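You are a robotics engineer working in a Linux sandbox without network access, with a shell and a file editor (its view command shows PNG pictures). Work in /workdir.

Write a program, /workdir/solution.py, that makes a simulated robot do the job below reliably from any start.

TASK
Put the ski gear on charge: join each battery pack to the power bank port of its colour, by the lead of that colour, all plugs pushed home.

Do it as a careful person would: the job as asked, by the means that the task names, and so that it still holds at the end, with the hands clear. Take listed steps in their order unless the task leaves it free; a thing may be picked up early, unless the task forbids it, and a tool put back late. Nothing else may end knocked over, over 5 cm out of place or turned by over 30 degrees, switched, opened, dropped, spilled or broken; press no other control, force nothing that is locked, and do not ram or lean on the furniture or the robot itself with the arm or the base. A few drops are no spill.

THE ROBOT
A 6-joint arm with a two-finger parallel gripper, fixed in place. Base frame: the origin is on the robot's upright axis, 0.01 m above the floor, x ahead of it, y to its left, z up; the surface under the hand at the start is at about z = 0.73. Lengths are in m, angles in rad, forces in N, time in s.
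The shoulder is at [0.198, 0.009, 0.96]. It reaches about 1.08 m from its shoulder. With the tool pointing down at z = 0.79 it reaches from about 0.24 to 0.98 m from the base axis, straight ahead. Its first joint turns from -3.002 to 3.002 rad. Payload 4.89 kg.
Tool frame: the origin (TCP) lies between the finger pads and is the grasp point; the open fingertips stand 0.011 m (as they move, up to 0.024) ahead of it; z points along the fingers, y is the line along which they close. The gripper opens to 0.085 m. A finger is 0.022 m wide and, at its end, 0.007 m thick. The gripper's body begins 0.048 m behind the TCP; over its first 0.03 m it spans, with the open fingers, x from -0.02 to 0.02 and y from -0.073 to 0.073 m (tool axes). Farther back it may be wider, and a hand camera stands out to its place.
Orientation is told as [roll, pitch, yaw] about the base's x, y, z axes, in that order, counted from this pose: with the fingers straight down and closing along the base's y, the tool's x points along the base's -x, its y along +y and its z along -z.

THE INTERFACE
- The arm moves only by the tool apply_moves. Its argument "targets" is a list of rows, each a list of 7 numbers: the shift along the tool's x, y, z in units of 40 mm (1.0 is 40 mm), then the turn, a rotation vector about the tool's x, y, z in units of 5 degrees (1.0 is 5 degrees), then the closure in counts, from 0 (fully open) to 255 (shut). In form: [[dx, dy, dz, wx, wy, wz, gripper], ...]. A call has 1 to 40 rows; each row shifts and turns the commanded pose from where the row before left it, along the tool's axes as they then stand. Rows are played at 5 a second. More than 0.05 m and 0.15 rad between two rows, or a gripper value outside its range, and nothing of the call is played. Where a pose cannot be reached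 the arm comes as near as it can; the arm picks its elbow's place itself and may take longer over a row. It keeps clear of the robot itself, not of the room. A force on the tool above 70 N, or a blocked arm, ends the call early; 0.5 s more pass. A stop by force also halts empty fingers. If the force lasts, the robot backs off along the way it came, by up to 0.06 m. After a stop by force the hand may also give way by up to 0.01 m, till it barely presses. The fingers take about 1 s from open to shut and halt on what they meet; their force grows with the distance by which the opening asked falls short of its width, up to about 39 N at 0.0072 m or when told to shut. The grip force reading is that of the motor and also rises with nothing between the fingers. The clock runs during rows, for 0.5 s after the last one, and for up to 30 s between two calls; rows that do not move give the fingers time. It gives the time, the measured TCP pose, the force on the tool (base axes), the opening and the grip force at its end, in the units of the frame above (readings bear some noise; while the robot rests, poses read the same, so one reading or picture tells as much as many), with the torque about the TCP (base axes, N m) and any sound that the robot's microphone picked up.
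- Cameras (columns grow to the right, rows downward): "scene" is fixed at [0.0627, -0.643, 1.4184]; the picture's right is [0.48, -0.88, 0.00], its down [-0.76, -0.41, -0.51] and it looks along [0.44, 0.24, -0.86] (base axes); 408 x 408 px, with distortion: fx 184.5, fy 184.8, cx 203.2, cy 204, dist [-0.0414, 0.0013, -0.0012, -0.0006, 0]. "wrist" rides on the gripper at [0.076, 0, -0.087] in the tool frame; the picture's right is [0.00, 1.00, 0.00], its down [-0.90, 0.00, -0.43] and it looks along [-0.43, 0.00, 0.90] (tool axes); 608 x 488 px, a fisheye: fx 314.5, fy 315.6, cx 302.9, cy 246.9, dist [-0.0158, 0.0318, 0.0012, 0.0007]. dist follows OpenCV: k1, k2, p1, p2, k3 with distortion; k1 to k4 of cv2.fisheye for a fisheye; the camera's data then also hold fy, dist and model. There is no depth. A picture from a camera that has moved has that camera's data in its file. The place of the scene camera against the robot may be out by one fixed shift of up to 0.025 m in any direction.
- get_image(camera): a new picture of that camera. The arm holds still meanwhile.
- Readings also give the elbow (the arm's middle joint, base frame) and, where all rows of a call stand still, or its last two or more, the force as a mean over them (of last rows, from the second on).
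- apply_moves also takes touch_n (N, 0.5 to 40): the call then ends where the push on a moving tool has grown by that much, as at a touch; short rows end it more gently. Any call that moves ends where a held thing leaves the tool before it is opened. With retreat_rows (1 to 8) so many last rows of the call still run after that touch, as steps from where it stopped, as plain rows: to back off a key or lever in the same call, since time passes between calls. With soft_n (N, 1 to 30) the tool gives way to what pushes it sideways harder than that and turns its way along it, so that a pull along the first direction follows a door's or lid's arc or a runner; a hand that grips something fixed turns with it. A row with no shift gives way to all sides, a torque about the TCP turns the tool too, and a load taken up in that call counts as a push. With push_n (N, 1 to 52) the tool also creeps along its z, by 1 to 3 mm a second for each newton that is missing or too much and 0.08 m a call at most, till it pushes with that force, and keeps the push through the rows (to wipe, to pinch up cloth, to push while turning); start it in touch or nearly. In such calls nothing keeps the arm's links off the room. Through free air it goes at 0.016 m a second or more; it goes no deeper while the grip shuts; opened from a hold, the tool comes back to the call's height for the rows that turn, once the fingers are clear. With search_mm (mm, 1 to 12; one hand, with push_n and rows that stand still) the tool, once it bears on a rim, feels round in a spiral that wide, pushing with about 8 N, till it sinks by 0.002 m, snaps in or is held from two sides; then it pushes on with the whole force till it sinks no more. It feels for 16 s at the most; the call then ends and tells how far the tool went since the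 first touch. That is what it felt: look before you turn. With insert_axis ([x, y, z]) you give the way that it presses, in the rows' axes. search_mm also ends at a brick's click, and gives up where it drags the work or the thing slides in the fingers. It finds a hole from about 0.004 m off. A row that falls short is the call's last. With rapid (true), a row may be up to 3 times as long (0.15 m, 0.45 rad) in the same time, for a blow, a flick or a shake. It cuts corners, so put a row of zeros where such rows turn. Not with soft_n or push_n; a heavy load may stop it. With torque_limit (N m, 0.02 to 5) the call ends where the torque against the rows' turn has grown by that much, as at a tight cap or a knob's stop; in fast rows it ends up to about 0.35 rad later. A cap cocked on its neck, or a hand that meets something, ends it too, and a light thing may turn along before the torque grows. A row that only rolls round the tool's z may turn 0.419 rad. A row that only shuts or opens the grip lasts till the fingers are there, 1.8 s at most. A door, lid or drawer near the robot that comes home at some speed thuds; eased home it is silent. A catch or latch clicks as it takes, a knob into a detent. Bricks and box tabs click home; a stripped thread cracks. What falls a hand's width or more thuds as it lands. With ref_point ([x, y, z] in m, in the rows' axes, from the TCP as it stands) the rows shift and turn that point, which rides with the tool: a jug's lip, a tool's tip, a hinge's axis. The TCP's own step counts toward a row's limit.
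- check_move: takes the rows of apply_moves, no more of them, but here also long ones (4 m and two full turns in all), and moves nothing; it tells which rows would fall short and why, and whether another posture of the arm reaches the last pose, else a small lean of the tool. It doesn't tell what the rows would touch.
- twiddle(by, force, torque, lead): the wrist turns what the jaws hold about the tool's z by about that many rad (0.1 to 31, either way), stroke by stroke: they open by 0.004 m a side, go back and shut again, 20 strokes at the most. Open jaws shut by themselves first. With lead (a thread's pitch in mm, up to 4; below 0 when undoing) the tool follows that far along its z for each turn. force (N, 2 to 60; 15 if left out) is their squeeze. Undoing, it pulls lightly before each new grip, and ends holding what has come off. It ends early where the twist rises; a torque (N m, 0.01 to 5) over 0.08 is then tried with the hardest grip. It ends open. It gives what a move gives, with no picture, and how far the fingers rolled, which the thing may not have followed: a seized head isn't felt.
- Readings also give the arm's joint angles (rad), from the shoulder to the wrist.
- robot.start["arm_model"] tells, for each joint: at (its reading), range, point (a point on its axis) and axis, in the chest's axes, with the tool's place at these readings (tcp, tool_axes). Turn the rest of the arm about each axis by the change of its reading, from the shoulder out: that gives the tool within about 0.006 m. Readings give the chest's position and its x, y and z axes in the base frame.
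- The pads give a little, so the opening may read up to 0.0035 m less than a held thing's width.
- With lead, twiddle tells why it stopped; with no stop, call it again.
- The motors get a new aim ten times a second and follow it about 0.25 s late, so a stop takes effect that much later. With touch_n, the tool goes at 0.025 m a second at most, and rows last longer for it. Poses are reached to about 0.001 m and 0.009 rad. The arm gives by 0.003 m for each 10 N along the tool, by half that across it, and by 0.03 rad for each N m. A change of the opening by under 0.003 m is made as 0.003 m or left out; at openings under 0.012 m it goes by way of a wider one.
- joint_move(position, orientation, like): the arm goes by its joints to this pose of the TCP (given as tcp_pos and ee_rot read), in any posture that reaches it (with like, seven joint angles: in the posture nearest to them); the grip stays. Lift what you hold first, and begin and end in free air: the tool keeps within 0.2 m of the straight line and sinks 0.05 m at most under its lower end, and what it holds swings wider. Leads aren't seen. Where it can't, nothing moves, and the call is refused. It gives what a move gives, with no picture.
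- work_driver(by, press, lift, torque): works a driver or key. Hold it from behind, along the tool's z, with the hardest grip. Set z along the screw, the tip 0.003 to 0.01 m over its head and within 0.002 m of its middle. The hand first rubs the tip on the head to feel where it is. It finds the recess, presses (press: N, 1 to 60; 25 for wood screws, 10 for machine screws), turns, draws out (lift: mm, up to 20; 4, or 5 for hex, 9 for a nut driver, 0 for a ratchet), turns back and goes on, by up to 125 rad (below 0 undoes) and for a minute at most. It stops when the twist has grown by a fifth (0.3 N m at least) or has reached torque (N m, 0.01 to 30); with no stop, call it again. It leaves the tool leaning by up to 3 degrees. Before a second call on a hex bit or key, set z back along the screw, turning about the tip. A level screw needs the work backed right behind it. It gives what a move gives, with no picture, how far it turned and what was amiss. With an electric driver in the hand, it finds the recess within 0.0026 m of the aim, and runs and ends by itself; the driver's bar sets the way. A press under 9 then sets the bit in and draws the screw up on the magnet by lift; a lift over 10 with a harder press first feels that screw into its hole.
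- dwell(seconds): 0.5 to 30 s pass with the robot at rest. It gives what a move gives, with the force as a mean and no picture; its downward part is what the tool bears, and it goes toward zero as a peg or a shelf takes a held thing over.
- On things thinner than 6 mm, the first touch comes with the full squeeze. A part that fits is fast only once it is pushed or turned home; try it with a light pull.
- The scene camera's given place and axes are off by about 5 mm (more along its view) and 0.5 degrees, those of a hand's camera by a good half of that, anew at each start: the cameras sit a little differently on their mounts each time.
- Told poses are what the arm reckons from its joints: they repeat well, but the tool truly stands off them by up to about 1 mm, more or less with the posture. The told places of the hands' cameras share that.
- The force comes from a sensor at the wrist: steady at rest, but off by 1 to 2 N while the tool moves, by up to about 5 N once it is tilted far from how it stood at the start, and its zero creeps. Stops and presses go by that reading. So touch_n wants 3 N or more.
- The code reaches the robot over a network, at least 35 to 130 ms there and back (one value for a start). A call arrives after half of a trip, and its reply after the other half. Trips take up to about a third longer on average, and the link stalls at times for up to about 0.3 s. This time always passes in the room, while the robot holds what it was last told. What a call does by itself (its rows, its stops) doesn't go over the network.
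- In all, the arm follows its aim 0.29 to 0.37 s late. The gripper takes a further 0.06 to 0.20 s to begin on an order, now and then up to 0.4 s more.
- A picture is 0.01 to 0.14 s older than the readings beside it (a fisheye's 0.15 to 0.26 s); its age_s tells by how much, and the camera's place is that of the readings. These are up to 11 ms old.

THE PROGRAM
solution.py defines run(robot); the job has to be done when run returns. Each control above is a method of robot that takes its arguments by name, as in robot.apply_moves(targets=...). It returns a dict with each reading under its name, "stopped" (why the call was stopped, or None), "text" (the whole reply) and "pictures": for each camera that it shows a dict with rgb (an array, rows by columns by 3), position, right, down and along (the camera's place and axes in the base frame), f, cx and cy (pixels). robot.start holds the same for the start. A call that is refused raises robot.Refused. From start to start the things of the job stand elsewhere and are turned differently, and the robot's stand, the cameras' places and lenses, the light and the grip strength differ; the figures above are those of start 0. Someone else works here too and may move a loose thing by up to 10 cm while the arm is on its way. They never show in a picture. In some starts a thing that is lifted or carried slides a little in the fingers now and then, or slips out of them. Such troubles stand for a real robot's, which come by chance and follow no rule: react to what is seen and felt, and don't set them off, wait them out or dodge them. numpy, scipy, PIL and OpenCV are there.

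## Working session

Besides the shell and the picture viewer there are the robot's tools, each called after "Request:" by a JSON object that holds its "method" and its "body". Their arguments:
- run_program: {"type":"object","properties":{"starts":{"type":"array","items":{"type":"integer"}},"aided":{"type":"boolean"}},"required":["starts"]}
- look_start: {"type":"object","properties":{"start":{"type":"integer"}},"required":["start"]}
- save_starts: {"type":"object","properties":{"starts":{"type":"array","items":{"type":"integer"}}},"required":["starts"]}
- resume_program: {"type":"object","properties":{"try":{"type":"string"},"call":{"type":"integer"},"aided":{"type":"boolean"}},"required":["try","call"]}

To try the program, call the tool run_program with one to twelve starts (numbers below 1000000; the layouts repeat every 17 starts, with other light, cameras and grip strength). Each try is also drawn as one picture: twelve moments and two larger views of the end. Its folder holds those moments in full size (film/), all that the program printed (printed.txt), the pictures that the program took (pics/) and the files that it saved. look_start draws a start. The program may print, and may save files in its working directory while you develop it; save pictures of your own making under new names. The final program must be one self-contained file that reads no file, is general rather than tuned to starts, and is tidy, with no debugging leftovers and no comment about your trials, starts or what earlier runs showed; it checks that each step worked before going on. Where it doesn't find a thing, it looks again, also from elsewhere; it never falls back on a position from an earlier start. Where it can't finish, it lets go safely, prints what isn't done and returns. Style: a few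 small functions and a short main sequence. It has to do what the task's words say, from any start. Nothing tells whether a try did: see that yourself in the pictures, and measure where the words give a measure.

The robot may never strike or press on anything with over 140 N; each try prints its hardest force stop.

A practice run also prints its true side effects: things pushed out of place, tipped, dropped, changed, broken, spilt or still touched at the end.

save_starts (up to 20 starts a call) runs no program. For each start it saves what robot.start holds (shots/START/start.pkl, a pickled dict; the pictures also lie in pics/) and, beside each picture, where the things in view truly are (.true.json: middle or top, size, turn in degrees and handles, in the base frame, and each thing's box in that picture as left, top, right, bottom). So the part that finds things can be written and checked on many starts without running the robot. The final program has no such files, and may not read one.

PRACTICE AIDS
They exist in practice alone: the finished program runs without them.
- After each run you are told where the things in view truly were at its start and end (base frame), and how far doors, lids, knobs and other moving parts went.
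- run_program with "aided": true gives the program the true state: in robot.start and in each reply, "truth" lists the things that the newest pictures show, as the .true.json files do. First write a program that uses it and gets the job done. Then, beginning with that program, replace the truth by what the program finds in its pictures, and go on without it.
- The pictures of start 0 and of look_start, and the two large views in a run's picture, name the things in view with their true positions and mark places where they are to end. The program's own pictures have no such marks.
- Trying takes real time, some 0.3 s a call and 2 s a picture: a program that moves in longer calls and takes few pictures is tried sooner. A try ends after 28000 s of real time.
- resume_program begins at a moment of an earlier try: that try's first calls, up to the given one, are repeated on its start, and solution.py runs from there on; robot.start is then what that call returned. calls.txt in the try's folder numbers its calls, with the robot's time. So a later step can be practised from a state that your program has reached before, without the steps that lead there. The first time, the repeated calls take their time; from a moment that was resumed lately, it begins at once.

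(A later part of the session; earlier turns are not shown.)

View /workdir/dev/a.png

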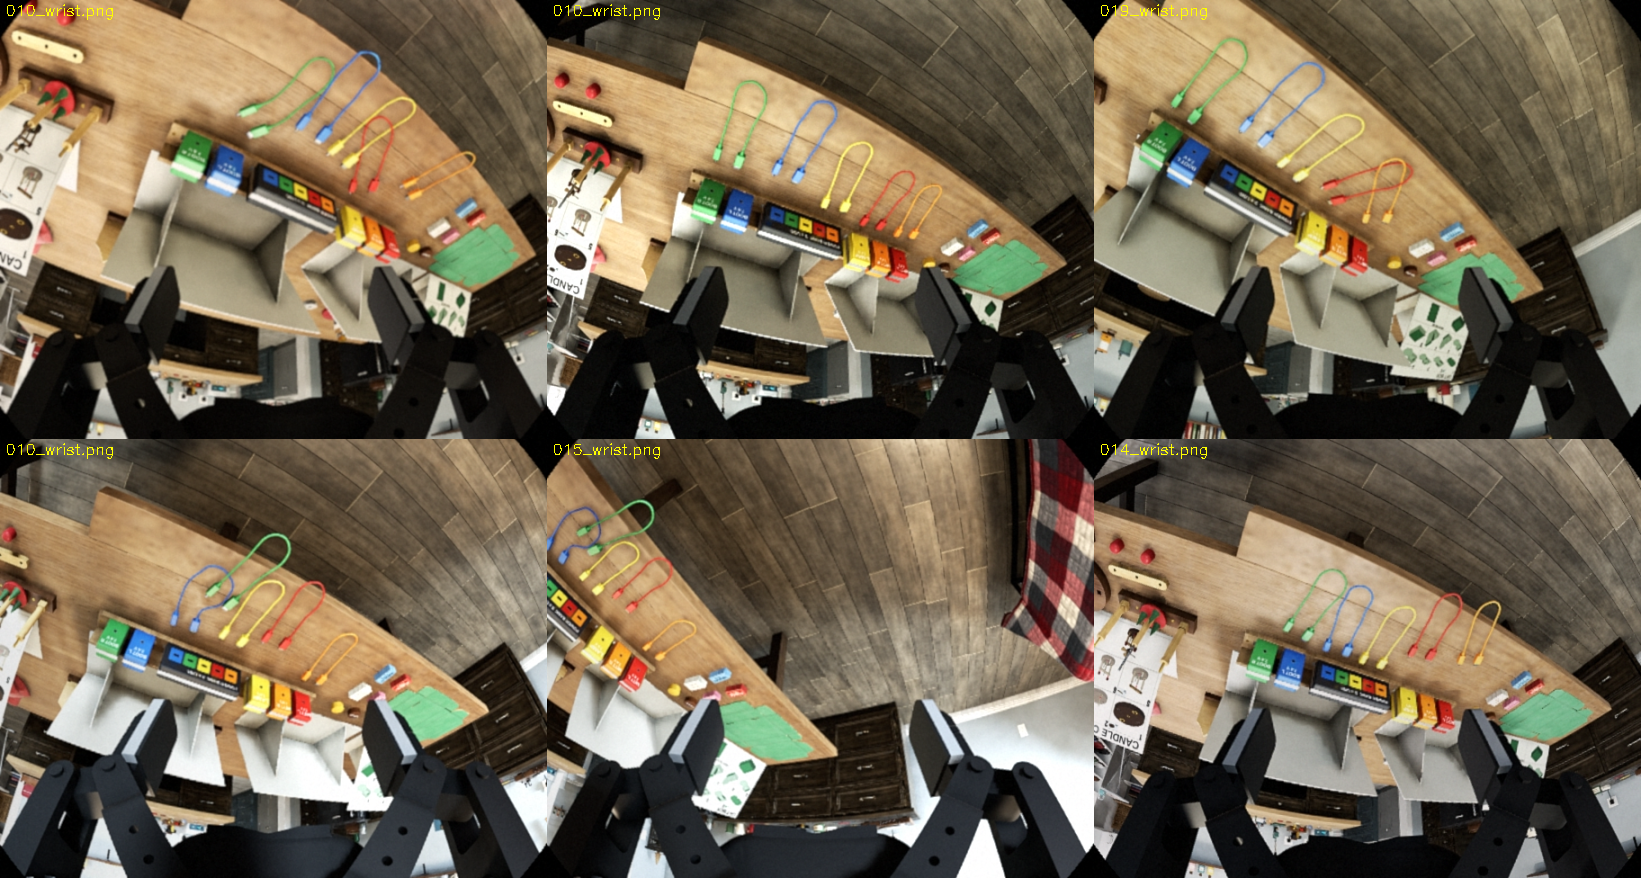

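```bash
cd /workdir; cat > dev/hs.py <<'E'
import cv2,numpy as np,glob
fs=[sorted(glob.glob(f'runs/004_start{s}/pics/*wrist.png'))[k] for s,k in ((17,1),(26,1),(27,3),(28,1),(29,2))]+['runs/003_start4/pics/006_wrist.png','runs/003_start4/pics/017_wrist.png','runs/003_start4/pics/020_wrist.png']+[f'shots/{i}/pics/000_wrist.png' for i in (0,1,2,5)]
out=[]
for f in fs:
    im=cv2.GaussianBlur(cv2.imread(f),(0,0),0.7); hsv=cv2.cvtColor(im.astype(np.float32)/255,cv2.COLOR_BGR2HSV)
    m=hsv[...,2]>0.25
    H=np.histogram2d(hsv[m][:,1],(hsv[m][:,0]+30)%360-30,bins=(100,135),range=((0,1),(-30,240)))[0]
    v=cv2.applyColorMap(np.clip(np.log1p(H)*45,0,255).astype(np.uint8),cv2.COLORMAP_JET)
    v=cv2.resize(v,(540,250),interpolation=cv2.INTER_NEAREST)
    for h in range(0,240,20): cv2.line(v,((h+30)*2,0),((h+30)*2,8),(255,255,255)); cv2.putText(v,str(h),((h+30)*2-8,20),0,.35,(255,255,255))
    for s in range(2,10,2): cv2.putText(v,'.%d-'%s,(0,s*25+4),0,.35,(255,255,255))
    out.append(v)
cv2.imwrite('dev/a.png',np.vstack([np.hstack(out[i:i+3]) for i in range(0,12,3)]))
E
python3 dev/hs.py
```

```text
(no output)
```

View /workdir/dev/a.png

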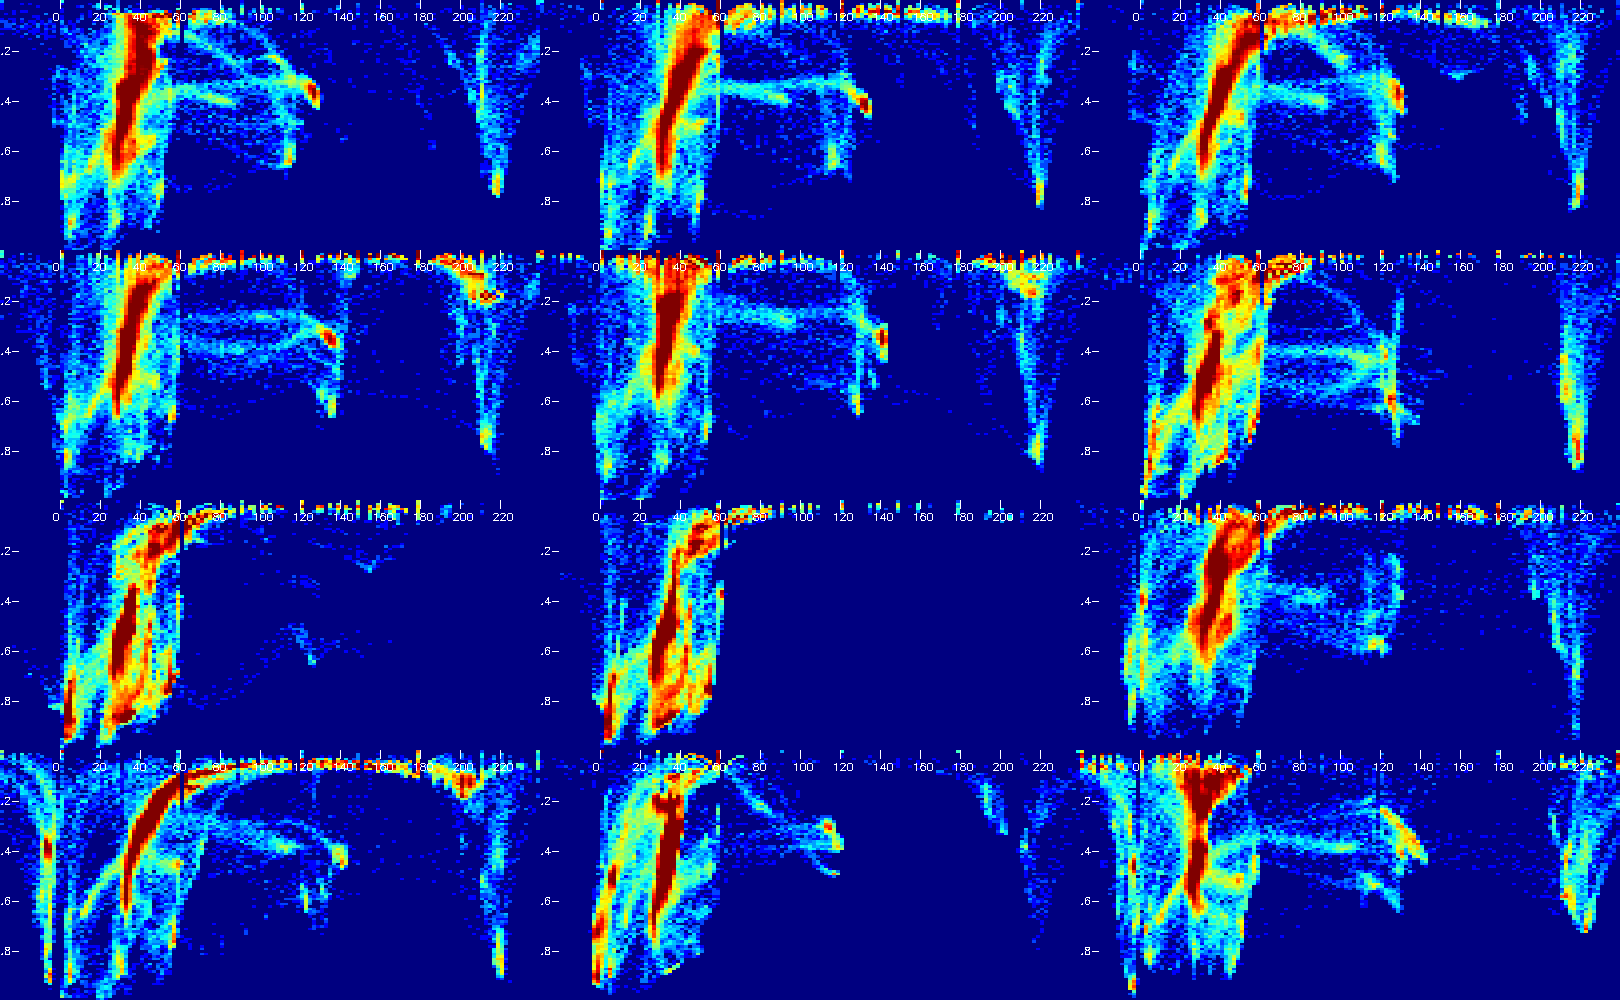

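```bash
cd /workdir; cat > dev/hs.py <<'E'
import cv2,numpy as np,glob
fs=[sorted(glob.glob(f'runs/004_start{s}/pics/*wrist.png'))[k] for s,k in ((17,1),(27,3))]+['runs/003_start4/pics/006_wrist.png','runs/003_start4/pics/020_wrist.png']+[f'shots/{i}/pics/000_wrist.png' for i in (2,5)]
out=[]
for f in fs:
    im=cv2.GaussianBlur(cv2.imread(f),(0,0),0.7).astype(float); B,G,R=im.transpose(2,0,1)
    H=np.histogram2d((G-B).ravel(),(R-G).ravel(),bins=(160,160),range=((-110,210),(-110,210)))[0]
    v=cv2.applyColorMap(np.clip(np.log1p(H)*45,0,255).astype(np.uint8),cv2.COLORMAP_JET)
    v=cv2.resize(v,(320,320),interpolation=cv2.INTER_NEAREST)
    for h in range(-100,210,50): cv2.putText(v,str(h),(h+110-8,10),0,.35,(255,255,255));cv2.putText(v,str(h),(0,h+114),0,.35,(255,255,255))
    c=cv2.applyColorMap((im.max(2)-im.min(2)).astype(np.uint8),cv2.COLORMAP_TURBO)
    out.append(np.hstack([v,cv2.resize(c,(400,320))]))
cv2.imwrite('dev/a.png',np.vstack([np.hstack(out[i:i+2]) for i in range(0,6,2)]))
E
python3 dev/hs.py
```

```text
(no output)
```

View /workdir/dev/a.png

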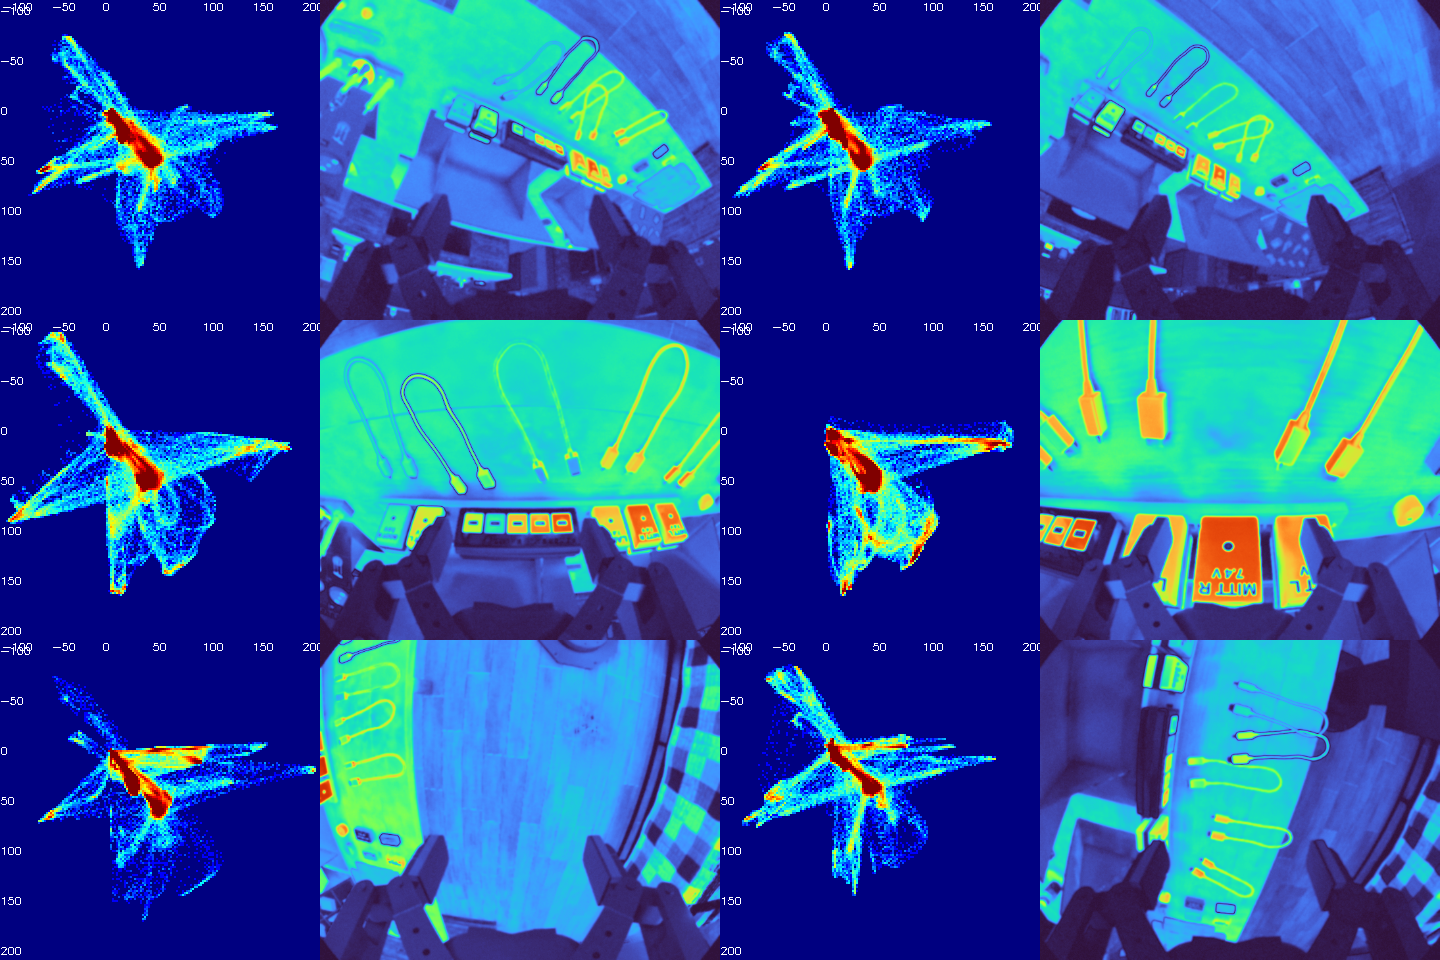

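```bash
cd /workdir; mkdir -p parts; cat > parts/a_head.py <<'E'
import itertools
from dataclasses import dataclass

import cv2
import numpy as np
from scipy import ndimage
from scipy.optimize import least_squares
from scipy.spatial.transform import Rotation

COLOURS = ("blue", "green", "yellow", "orange", "red")
TABLE_GUESS = 0.74
SOCKET_HEIGHT = 0.05
PORT_PITCH = 0.034
UP = np.array([0.0, 0.0, 1.0])


class Failed(Exception):
    """A step did not work out."""


def frame(position=(0, 0, 0), **angles):
    """A 4 x 4 pose; the angles (x=, y=, z=) turn about the fixed axes in the order given."""
    pose = np.eye(4)
    pose[:3, 3] = position
    if angles:
        pose[:3, :3] = Rotation.from_euler("".join(angles), list(angles.values())).as_matrix().reshape(3, 3)
    return pose


def nudge(change):
    """The pose given by a shift and a rotation vector."""
    pose = frame(change[:3])
    pose[:3, :3] = Rotation.from_rotvec(change[3:6]).as_matrix()
    return pose


def carry(pose, points):
    return np.asarray(points) @ pose[:3, :3].T + pose[:3, 3]


inverse = np.linalg.inv
norm = np.linalg.norm
HAND_DOWN = frame(x=np.pi, z=-np.pi / 2)


def hand_pose(position, heading, lean):
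    """Fingers down and leaning toward the local y, the camera behind them."""
    return frame(position, x=lean, z=heading) @ HAND_DOWN


class Arm:
    """Straight moves between poses in the base frame."""

    def __init__(self, robot):
        self.robot = robot
        self.reading = robot.start
        self.closure = 0.0
        self.mount = np.eye(4)
        self.told_camera = inverse(self.pose) @ View(robot.get_image(camera="wrist")["pictures"]["wrist"]).pose

    @property
    def pose(self):
        roll, pitch, yaw = self.reading["ee_rot"]
        return frame(self.reading["tcp_pos"], x=roll, y=pitch, z=yaw) @ frame(y=np.pi)

    @property
    def camera(self):
        return self.told_camera @ self.mount

    @property
    def force(self):
        return np.array(self.reading["contact_force"])

    def rows(self, goals, step):
        rows, here = [], self.pose
        for goal in goals:
            change = inverse(here) @ goal
            shift, turn = change[:3, 3], Rotation.from_matrix(change[:3, :3]).as_rotvec()
            count = int(max(norm(shift) / step, norm(turn) / 0.13)) + 1
            for i in range(count):
                local = Rotation.from_rotvec(-turn * i / count).apply(shift / count)
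                rows.append([*(local / 0.04).tolist(), *(np.degrees(turn / count) / 5).tolist(), self.closure])
            here = goal
        return rows

    def still(self, count):
        return [[0, 0, 0, 0, 0, 0, self.closure]] * count

    def play(self, rows, **options):
        for first in range(0, len(rows), 40):
            self.reading = self.robot.apply_moves(targets=rows[first:first + 40], **options)
            if self.reading["stopped"] or "out of reach" in self.reading["text"]:
                return False
        return True

    def move(self, *goals, step=0.04, **options):
        return self.play(self.rows(goals, step) + self.still(2), **options)

    def reaches(self, *goals):
        return "every row is in reach" in self.robot.check_move(targets=self.rows(goals, 0.5)[:40])["text"]

    def open_to(self, width):
        self.closure = float(np.clip(255 * (1 - width / 0.0853), 0, 255))
        self.play(self.still(3))

    def look(self):
        return View(self.robot.get_image(camera="wrist")["pictures"]["wrist"], self.mount)


class View:
    """A picture of the fisheye hand camera."""

    def __init__(self, picture, mount=np.eye(4)):
        self.rgb = picture["rgb"].astype(np.float32)
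        self.pose = frame(picture["position"])
        self.pose[:3, :3] = np.transpose([picture["right"], picture["down"], picture["along"]])
        self.pose = self.pose @ mount
        self.focal = np.array([picture["f"], picture["fy"]])
        self.centre = np.array([picture["cx"], picture["cy"]])
        self.angles = np.linspace(0, np.pi, 2000)
        self.radii = self.angles * np.polyval([*picture["dist"][3::-1], 1], self.angles ** 2)
        self.masks = colour_masks(self.rgb)

    def pixels(self, points, mount=np.eye(4)):
        local = carry(inverse(self.pose @ mount), points)
        aside = norm(local[..., :2], axis=-1, keepdims=True) + 1e-12
        radius = np.interp(np.arctan2(aside, local[..., 2:]), self.angles, self.radii)
        return self.centre + self.focal * local[..., :2] * radius / aside

    def on_plane(self, pixels, point, normal):
        offset = (np.asarray(pixels) - self.centre) / self.focal
        radius = norm(offset, axis=-1, keepdims=True) + 1e-12
        angle = np.interp(radius, self.radii, self.angles)
        rays = np.concatenate([offset / radius * np.sin(angle), np.cos(angle)], -1) @ self.pose[:3, :3].T
        eye = self.pose[:3, 3]
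        return eye + rays * ((point - eye) @ normal / (rays @ normal))[..., None]


def colour_masks(rgb):
    rgb = cv2.GaussianBlur(rgb, (0, 0), 0.6)
    hue, saturation, value = cv2.split(cv2.cvtColor(rgb, cv2.COLOR_RGB2HSV))
    chroma = saturation * value
    woody = (abs(hue - 33) < 12) & (chroma > 45) & (chroma < 135)
    wood = np.median(chroma[woody]) if woody.any() else 85
    return {
        "blue": (abs(hue - 220) < 30) & (chroma > 25),
        "green": (abs(hue - 125) < 45) & (chroma > 30) & (saturation > 0.2),
        "yellow": (abs(hue - 58) < 12) & ((chroma > 90) | (chroma > 25) & (value > 230)),
        "orange": (abs(hue - 33) < 13) & (chroma > wood * 1.3),
        "red": ((hue < 16) | (hue > 340)) & (chroma > 70),
    }


def blobs(mask, least):
    count, labels, stats, centres = cv2.connectedComponentsWithStats(mask.astype(np.uint8))
    return [(labels == i, centres[i]) for i in range(1, count) if stats[i, cv2.CC_STAT_AREA] >= least]


def rack_frame(middle, along):
    """x along the rack, y into the sockets (away from the robot), z up."""
    heading = np.arctan2(along[1], along[0])
    return frame(middle, z=heading if np.cross(along, middle)[2] > 0 else heading + np.pi)


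def spot_bank(view):
    """The bank shows as five evenly spaced patches, one of each colour."""
    found = [(colour, view.on_plane(centre, UP * (TABLE_GUESS + SOCKET_HEIGHT), UP))
             for colour in COLOURS for _, centre in blobs(ndimage.binary_opening(view.masks[colour], np.ones((2, 2))), 20)]
    places = np.array([place for _, place in found])
    best, least = None, 0.008
    for first, last in itertools.combinations(places, 2):
        if abs(norm(last - first) / (4 * PORT_PITCH) - 1) < 0.15:
            gaps = norm(np.linspace(first, last, 5)[:, None] - places, axis=2)
            if len({found[i][0] for i in gaps.argmin(1)}) == 5 and gaps.min(1).max() < least:
                best, least = rack_frame((first + last) / 2, last - first), gaps.min(1).max()
    return best


def find_bank(arm):
    """Look round from high up, beginning on the side where the hand is."""
    x, y, _ = arm.pose[:3, 3]
    bearings = sorted((-1.2, -0.6, 0.0, 0.6, 1.2), key=lambda bearing: abs(bearing - np.arctan2(y, x)))
    arm.move(frame(UP * (1.13 - arm.pose[2, 3])) @ arm.pose)
    for reach, bearing in itertools.product((0.5, 0.62, 0.42), bearings):
        place = np.array([reach * np.cos(bearing), reach * np.sin(bearing), 1.13])
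        arm.move(frame(place - arm.pose[:3, 3]) @ arm.pose, hand_pose(place, bearing - np.pi / 2, 0.35))
        rack = spot_bank(arm.look())
        if rack is not None:
            return rack
    raise Failed("the power bank was not found")


def aim(arm, target, heading, lean, distance):
    """The hand's pose that has the target in the middle of its picture."""
    pose = hand_pose((0, 0, 0), heading, lean)
    return frame(target - carry(pose @ arm.camera, (0, 0, distance))) @ pose


def spot_holes(view, rack):
    """Pixels of the sockets: dark holes wholly ringed by one colour, on the rack's face."""
    value, holes = view.rgb.max(2), {}
    for colour, mask in view.masks.items():
        for hole, centre in blobs(ndimage.binary_fill_holes(mask) & ~mask, 20):
            around = np.median(value[ndimage.binary_dilation(hole, iterations=3) & mask])
            dark = np.clip(2.2 - 3 * value / around, 0, 1) * hole
            x, _, z = carry(inverse(rack), view.on_plane(centre, rack[:3, 3], rack[:3, 1]))
            if abs(z) > 0.03 or dark.sum() < 0.25 * hole.sum():
                continue
            kind = "flat" if abs(x) < 2.7 * PORT_PITCH else "round"
            outline = carry(inverse(rack), view.on_plane(np.argwhere(dark > 0.5)[:, ::-1], rack[:3, 3], rack[:3, 1]))
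            width, _, height = np.ptp(outline, axis=0)
            if abs(width - (0.013 if kind == "flat" else 0.006)) < 0.0035 and height < 0.009:
                holes[colour, kind] = np.array(ndimage.center_of_mass(dark)[::-1])
    return holes


def triangulate(sightings, rack):
    """The sockets' places and the error of the camera's mount, fitted together."""
    first = {name: view.on_plane(pixel, rack[:3, 3], rack[:3, 1]) for view, name, pixel in sightings}

    def misfit(x):
        places, mount = dict(zip(first, x[6:].reshape(-1, 3))), nudge(x)
        errors = [view.pixels(places[name], mount) - pixel for view, name, pixel in sightings]
        return np.concatenate([*errors, x[:3] / 0.006, x[3:6] / 0.012])

    fit = least_squares(misfit, np.concatenate([np.zeros(6), *first.values()]), loss="soft_l1", x_scale=0.001)
    debug("ba", len(sightings), np.std(fit.fun[:-6]), abs(fit.fun).max(), fit.x[:6] * 1000)
    return dict(zip(first, fit.x[6:].reshape(-1, 3))), nudge(fit.x)


def survey_rack(arm):
    """Find the ten sockets from several sides."""
    rack, sightings = find_bank(arm), []
    heading = np.arctan2(rack[1, 0], rack[0, 0])
    stations = [(0, 0, 0.55), (-0.17, 0, 0.55), (-0.1, 0.6, 0.55), (0.05, 0, 0.2), (0.13, -0.6, 0.55), (0.22, 0, 0.55),
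                (0.1, 0, 0.7), (-0.1, 0, 0.7), (0.25, -0.3, 0.7), (-0.22, 0.3, 0.7)]
    for number, (along, turn, lean) in enumerate(stations):
        arm.move(aim(arm, carry(rack, (along, 0, 0)), heading + turn, lean, 0.21))
        view = arm.look()
        sightings += [(view, name, pixel) for name, pixel in spot_holes(view, rack).items()]
        names = [name for _, name, _ in sightings]
        if number >= 5 and sum(names.count(name) >= 2 for name in set(names)) == 2 * len(COLOURS):
            sockets, arm.mount = triangulate(sightings, rack)
            places = np.array(list(sockets.values()))
            return rack_frame(places.mean(0), np.linalg.svd(places - places.mean(0))[2][0]), sockets
    raise Failed("not all sockets were found")
E
cat > parts/z_debug.py <<'E'


import pickle as _pickle, time as _time
np.set_printoptions(precision=2, suppress=True, linewidth=200)
_LOG = []
_STATE = {"n": 0, "truth": {}, "live": False}


def debug(*a):
    line = f"[{_STATE['n']}] " + " ".join(f"{x:.4g}" if isinstance(x, float) else str(x) for x in a)
    if _STATE["live"]:
        open("log.txt", "a").write(line + "\n")
    elif not _STATE.get("quiet"):
        print(line)


class _Spy:
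    def __init__(self, robot):
        self._r = robot; self.start = robot.start; self.Refused = robot.Refused
        for t in robot.start.get("truth", []) or []: _STATE["truth"][t["name"]] = t

    def __getattr__(self, name):
        def call(**kw):
            r = getattr(self._r, name)(**kw)
            _STATE["n"] += 1
            for t in r.get("truth", []) or []: _STATE["truth"][t["name"]] = t
            if name == "get_image":
                _pickle.dump({"pic": r["pictures"][kw["camera"]], "truth": r.get("truth"), "reading": _STATE.get("last"), "note": _STATE.get("note")}, open(f"v{_STATE['n']:04d}.pkl", "wb"))
                debug("  picture", kw["camera"])
            elif name == "check_move":
                if "short" in r["text"]: debug("  check", r["text"][:140])
            else:
                _STATE["last"] = {k: v for k, v in r.items() if k not in ("pictures", "truth")}
                usual = ("time", "tcp_pos", "ee_rot", "contact_force", "torque", "gripper_width", "grasp_force", "joint", "elbow", "chest", "truth")
                extra = [l for l in r["text"].split("\n") if not l.startswith(usual)]
                debug("  " + name, len(kw.get("targets", [])), {k: v for k, v in kw.items() if k not in ("targets", "insert_axis")} or "", "t", r["time"], r["tcp_pos"], "F", r["contact_force"], "w", r["gripper_width"], r["grasp_force"], r["stopped"] or "", *extra)
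            return r
        return call


_run = run


def run(robot):
    _STATE["live"] = True
    t, c = _time.time(), _time.process_time()
    try:
        _run(_Spy(robot))
    finally:
        debug("real", _time.time() - t, "cpu", _time.process_time() - c)
E
cat > parts/x1.py <<'E'


def run(robot):
    arm = Arm(robot)
    rack, sockets = survey_rack(arm)
    _pickle.dump((rack, sockets, arm.mount), open("rack.pkl", "wb"))
    debug("rack", rack[:3, 3] * 1000, np.degrees(np.arctan2(rack[1, 0], rack[0, 0])))
    for n in sorted(sockets): debug("socket", n, carry(inverse(rack), sockets[n]) * 1000)
    heading = np.arctan2(rack[1, 0], rack[0, 0])
    for x in (0.15, -0.15):
        arm.move(aim(arm, carry(rack, (x, -0.13, -0.05)), heading, 0.0, 0.3)); arm.look()
E
cat parts/a_head.py parts/x1.py parts/z_debug.py > solution.py
python3 - <<'E'
import pickle,glob,solution as S,numpy as np
for f in sorted(glob.glob('runs/004*/v*.pkl')):
    r=S.spot_bank(S.View(pickle.load(open(f,'rb'))[0]['pictures']['wrist']))
    if r is not None: print(f,r[:3,3],np.degrees(np.arctan2(r[1,0],r[0,0])))
E
```

```text
runs/004_start17/v001.pkl [ 0.6  -0.46  0.79] -167.08365256666397
runs/004_start17/v002.pkl [ 0.6  -0.46  0.79] -167.21715723506603
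runs/004_start17/v003.pkl [ 0.6  -0.47  0.79] -166.9001853068095
runs/004_start26/v001.pkl [ 0.26 -0.79  0.79] 166.56820137914184
runs/004_start26/v002.pkl [ 0.26 -0.79  0.79] 167.87421660857703
runs/004_start26/v003.pkl [ 0.25 -0.79  0.79] 166.58926486219914
runs/004_start27/v003.pkl [ 0.53 -0.57  0.79] -168.26899651058037
runs/004_start28/v001.pkl [ 0.21 -0.81  0.79] 169.13192527781408
runs/004_start28/v003.pkl [ 0.2  -0.81  0.79] 169.2586486317846
runs/004_start29/v001.pkl [ 0.42 -0.79  0.79] 178.25614494444974
runs/004_start29/v002.pkl [ 0.42 -0.79  0.79] 177.76369106016648
runs/004_start31/v001.pkl [ 0.21 -0.8   0.79] 168.97654796565968
runs/004_start31/v002.pkl [ 0.21 -0.8   0.79] 168.99491962113066
```

```bash
cd /workdir; python3 - <<'E'
s=open('parts/a_head.py').read()
s=s.replace("""[(0, 0, 0.55), (-0.17, 0, 0.55), (-0.1, 0.6, 0.55), (0.05, 0, 0.2), (0.13, -0.6, 0.55), (0.22, 0, 0.55),""","""[(0, 0, 0.55), (-0.19, 0, 0.55), (-0.12, 0.6, 0.55), (0, 0, 0.2), (0.06, -0.6, 0.55), (0.15, 0, 0.55),""")
s=s.replace("(0.25, -0.3, 0.7), (-0.22, 0.3, 0.7)]","(0.22, -0.3, 0.7), (-0.25, 0.3, 0.7)]")
open('parts/a_head.py','w').write(s)
E
cat parts/a_head.py parts/x1.py parts/z_debug.py > solution.py
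```

```text
(no output)
```

Request:
{"method": "run_program", "body": {"starts": [4,11,19,0], "aided": true}}

```text
start 4: the program ran to its end; ended at 31 s after 24 calls; force stops 0; side effects: none; picture: runs/006_start4/film.png
truly, at the start (base frame, m): red charging lead middle [0.433, -0.541, 0.744]; red flat plug middle [0.415, -0.641, 0.747], turned 157.0 degrees; red round plug middle [0.373, -0.623, 0.747], turned 157.0 degrees; orange charging lead middle [0.565, -0.609, 0.744]; orange flat plug middle [0.536, -0.707, 0.747], turned 151.0 degrees; orange round plug middle [0.496, -0.684, 0.747], turned 151.0 degrees; yellow charging lead middle [0.287, -0.527, 0.744]; yellow flat plug middle [0.322, -0.622, 0.747], turned -173.0 degrees; yellow round plug middle [0.277, -0.628, 0.747], turned -173.0 degrees; blue charging lead middle [0.173, -0.525, 0.744]; blue flat plug middle [0.199, -0.623, 0.747], turned -178.0 degrees; blue round plug middle [0.153, -0.625, 0.747], turned -178.0 degrees; green charging lead middle [0.1, -0.47, 0.744]; green flat plug middle [0.095, -0.571, 0.747], turned 164.0 degrees; green round plug middle [0.051, -0.558, 0.747], turned 164.0 degrees; forest scene leaflet middle [0.107, -0.849, 0.874], turned -14.0 degrees
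truly, at the end (base frame, m): red charging lead middle [0.433, -0.541, 0.744]; red flat plug middle [0.415, -0.641, 0.747], turned 157.0 degrees; red round plug middle [0.373, -0.623, 0.747], turned 157.0 degrees; orange charging lead middle [0.565, -0.609, 0.744]; orange flat plug middle [0.536, -0.707, 0.747], turned 151.0 degrees; orange round plug middle [0.496, -0.684, 0.747], turned 151.0 degrees; yellow charging lead middle [0.287, -0.527, 0.744]; yellow flat plug middle [0.322, -0.622, 0.747], turned -173.0 degrees; yellow round plug middle [0.277, -0.628, 0.747], turned -173.0 degrees; blue charging lead middle [0.173, -0.525, 0.744]; blue flat plug middle [0.199, -0.623, 0.747], turned -178.0 degrees; blue round plug middle [0.153, -0.625, 0.747], turned -178.0 degrees; green charging lead middle [0.1, -0.47, 0.744]; green flat plug middle [0.095, -0.571, 0.747], turned 164.0 degrees; green round plug middle [0.051, -0.558, 0.747], turned 164.0 degrees; nougat middle [0.682, -0.619, 0.751], turned -101.0 degrees

start 11: the program crashed; ended at 20 s after 32 calls; force stops 0; side effects: none; picture: runs/006_start11/film.png
truly, at the start (base frame, m): red charging lead middle [0.364, -0.634, 0.746]; red flat plug middle [0.373, -0.735, 0.749], turned 172.0 degrees; red round plug middle [0.327, -0.729, 0.75], turned 172.0 degrees; orange charging lead middle [0.498, -0.725, 0.746]; orange flat plug middle [0.514, -0.825, 0.749], turned 176.0 degrees; orange round plug middle [0.468, -0.823, 0.75], turned 176.0 degrees; yellow charging lead middle [0.282, -0.659, 0.746]; yellow flat plug middle [0.282, -0.76, 0.749], turned 167.0 degrees; yellow round plug middle [0.237, -0.75, 0.75], turned 167.0 degrees; blue charging lead middle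 [0.176, -0.657, 0.746]; blue flat plug middle [0.171, -0.749, 0.749], turned 175.0 degrees; blue round plug middle [0.126, -0.746, 0.75], turned 175.0 degrees; green charging lead middle [0.253, -0.568, 0.744]; green flat plug middle [0.23, -0.667, 0.749], turned 154.0 degrees; green round plug middle [0.189, -0.647, 0.75], turned 154.0 degrees; carousel post middle [-0.199, -0.782, 0.823], turned 168.0 degrees
truly, at the end (base frame, m): red charging lead middle [0.364, -0.634, 0.746]; red flat plug middle [0.373, -0.735, 0.749], turned 172.0 degrees; red round plug middle [0.327, -0.729, 0.75], turned 172.0 degrees; orange charging lead middle [0.498, -0.725, 0.746]; orange flat plug middle [0.514, -0.825, 0.749], turned 176.0 degrees; orange round plug middle [0.468, -0.823, 0.75], turned 176.0 degrees; yellow charging lead middle [0.282, -0.659, 0.746]; yellow flat plug middle [0.282, -0.76, 0.749], turned 167.0 degrees; yellow round plug middle [0.237, -0.75, 0.75], turned 167.0 degrees; blue charging lead middle [0.176, -0.657, 0.746]; blue flat plug middle [0.171, -0.749, 0.749], turned 175.0 degrees; blue round plug middle [0.126, -0.746, 0.75], turned 175.0 degrees; green charging lead middle [0.253, -0.568, 0.744]; green flat plug middle [0.23, -0.667, 0.749], turned 154.0 degrees; green round plug middle [0.189, -0.647, 0.75], turned 154.0 degrees; carousel post middle [-0.199, -0.782, 0.823], turned 168.0 degrees
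Traceback (most recent call last):
  File "solution.py", line 305, in run
    _run(_Spy(robot))
    ~~~~^^^^^^^^^^^^^
  File "solution.py", line 251, in run
    rack, sockets = survey_rack(arm)
                    ~~~~~~~~~~~^^^^^
  File "solution.py", line 233, in survey_rack
    rack, sightings = find_bank(arm), []
                      ~~~~~~~~~^^^^^
  File "solution.py", line 190, in find_bank
    raise Failed("the power bank was not found")
<run_path>.Failed: the power bank was not found

start 19: the program ran to its end; ended at 37 s after 34 calls; force stops 0; side effects: none; picture: runs/006_start19/film.png
truly, at the start (base frame, m): red charging lead middle [0.462, -0.641, 0.748]; red flat plug middle [0.5, -0.736, 0.751], turned -171.0 degrees; red round plug middle [0.454, -0.743, 0.751], turned -171.0 degrees; orange charging lead middle [0.58, -0.635, 0.748]; orange flat plug middle [0.61, -0.732, 0.751], turned -175.0 degrees; orange round plug middle [0.565, -0.736, 0.751], turned -175.0 degrees; yellow charging lead middle [0.376, -0.626, 0.748]; yellow flat plug middle [0.396, -0.726, 0.751], turned 179.0 degrees; yellow round plug middle [0.35, -0.725, 0.751], turned 179.0 degrees; blue charging lead middle [0.282, -0.605, 0.748]; blue flat plug middle [0.307, -0.705, 0.751], turned -177.0 degrees; blue round plug middle [0.265, -0.703, 0.751], turned -177.0 degrees; green charging lead middle [0.218, -0.639, 0.749]; green flat plug middle [0.202, -0.738, 0.751], turned 161.0 degrees; green round plug middle [0.159, -0.724, 0.751], turned 159.0 degrees; carousel post middle [-0.075, -0.795, 0.825], turned 174.0 degrees
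truly, at the end (base frame, m): red charging lead middle [0.462, -0.641, 0.748]; red flat plug middle [0.5, -0.736, 0.751], turned -171.0 degrees; red round plug middle [0.454, -0.743, 0.751], turned -171.0 degrees; orange charging lead middle [0.58, -0.635, 0.748]; orange flat plug middle [0.61, -0.732, 0.751], turned -175.0 degrees; orange round plug middle [0.565, -0.736, 0.751], turned -175.0 degrees; yellow charging lead middle [0.376, -0.626, 0.748]; yellow flat plug middle [0.396, -0.726, 0.751], turned 179.0 degrees; yellow round plug middle [0.35, -0.725, 0.751], turned 179.0 degrees; blue charging lead middle [0.282, -0.605, 0.748]; blue flat plug middle [0.307, -0.705, 0.751], turned -177.0 degrees; blue round plug middle [0.265, -0.703, 0.751], turned -177.0 degrees; green charging lead middle [0.218, -0.639, 0.749]; green flat plug middle [0.202, -0.738, 0.751], turned 161.0 degrees; green round plug middle [0.159, -0.724, 0.751], turned 159.0 degrees; nougat middle [0.779, -0.667, 0.755], turned -93.0 degrees

start 0: the program ran to its end; ended at 38 s after 28 calls; force stops 0; side effects: none; picture: runs/006_start0/film.png
truly, at the start (base frame, m): red charging lead middle [0.652, -0.309, 0.734]; red flat plug middle [0.736, -0.363, 0.736], turned -141.0 degrees; red round plug middle [0.706, -0.399, 0.736], turned -137.0 degrees; orange charging lead middle [0.819, -0.198, 0.733]; orange flat plug middle [0.831, -0.299, 0.736], turned 174.0 degrees; orange round plug middle [0.786, -0.294, 0.736], turned 174.0 degrees; yellow charging lead middle [0.616, -0.268, 0.733]; yellow flat plug middle [0.646, -0.364, 0.736], turned -171.0 degrees; yellow round plug middle [0.601, -0.369, 0.736], turned -175.0 degrees; blue charging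 lead middle [0.515, -0.276, 0.733]; blue flat plug middle [0.562, -0.366, 0.736], turned -166.0 degrees; blue round plug middle [0.517, -0.378, 0.736], turned -166.0 degrees; green charging lead middle [0.47, -0.341, 0.733]; green flat plug middle [0.478, -0.445, 0.736], turned 158.0 degrees; green round plug middle [0.435, -0.428, 0.736], turned 158.0 degrees; carousel post middle [0.218, -0.6, 0.81], turned -167.0 degrees
truly, at the end (base frame, m): red charging lead middle [0.652, -0.309, 0.734]; red flat plug middle [0.736, -0.363, 0.736], turned -141.0 degrees; red round plug middle [0.706, -0.399, 0.736], turned -137.0 degrees; orange charging lead middle [0.819, -0.198, 0.733]; orange flat plug middle [0.831, -0.299, 0.736], turned 174.0 degrees; orange round plug middle [0.786, -0.294, 0.736], turned 174.0 degrees; yellow charging lead middle [0.616, -0.268, 0.733]; yellow flat plug middle [0.646, -0.364, 0.736], turned -171.0 degrees; yellow round plug middle [0.601, -0.369, 0.736], turned -175.0 degrees; blue charging lead middle [0.515, -0.276, 0.733]; blue flat plug middle [0.562, -0.366, 0.736], turned -166.0 degrees; blue round plug middle [0.517, -0.378, 0.736], turned -166.0 degrees; green charging lead middle [0.47, -0.341, 0.733]; green flat plug middle [0.478, -0.445, 0.736], turned 158.0 degrees; green round plug middle [0.435, -0.428, 0.736], turned 158.0 degrees; nougat middle [0.983, -0.2, 0.74], turned -74.0 degrees
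```

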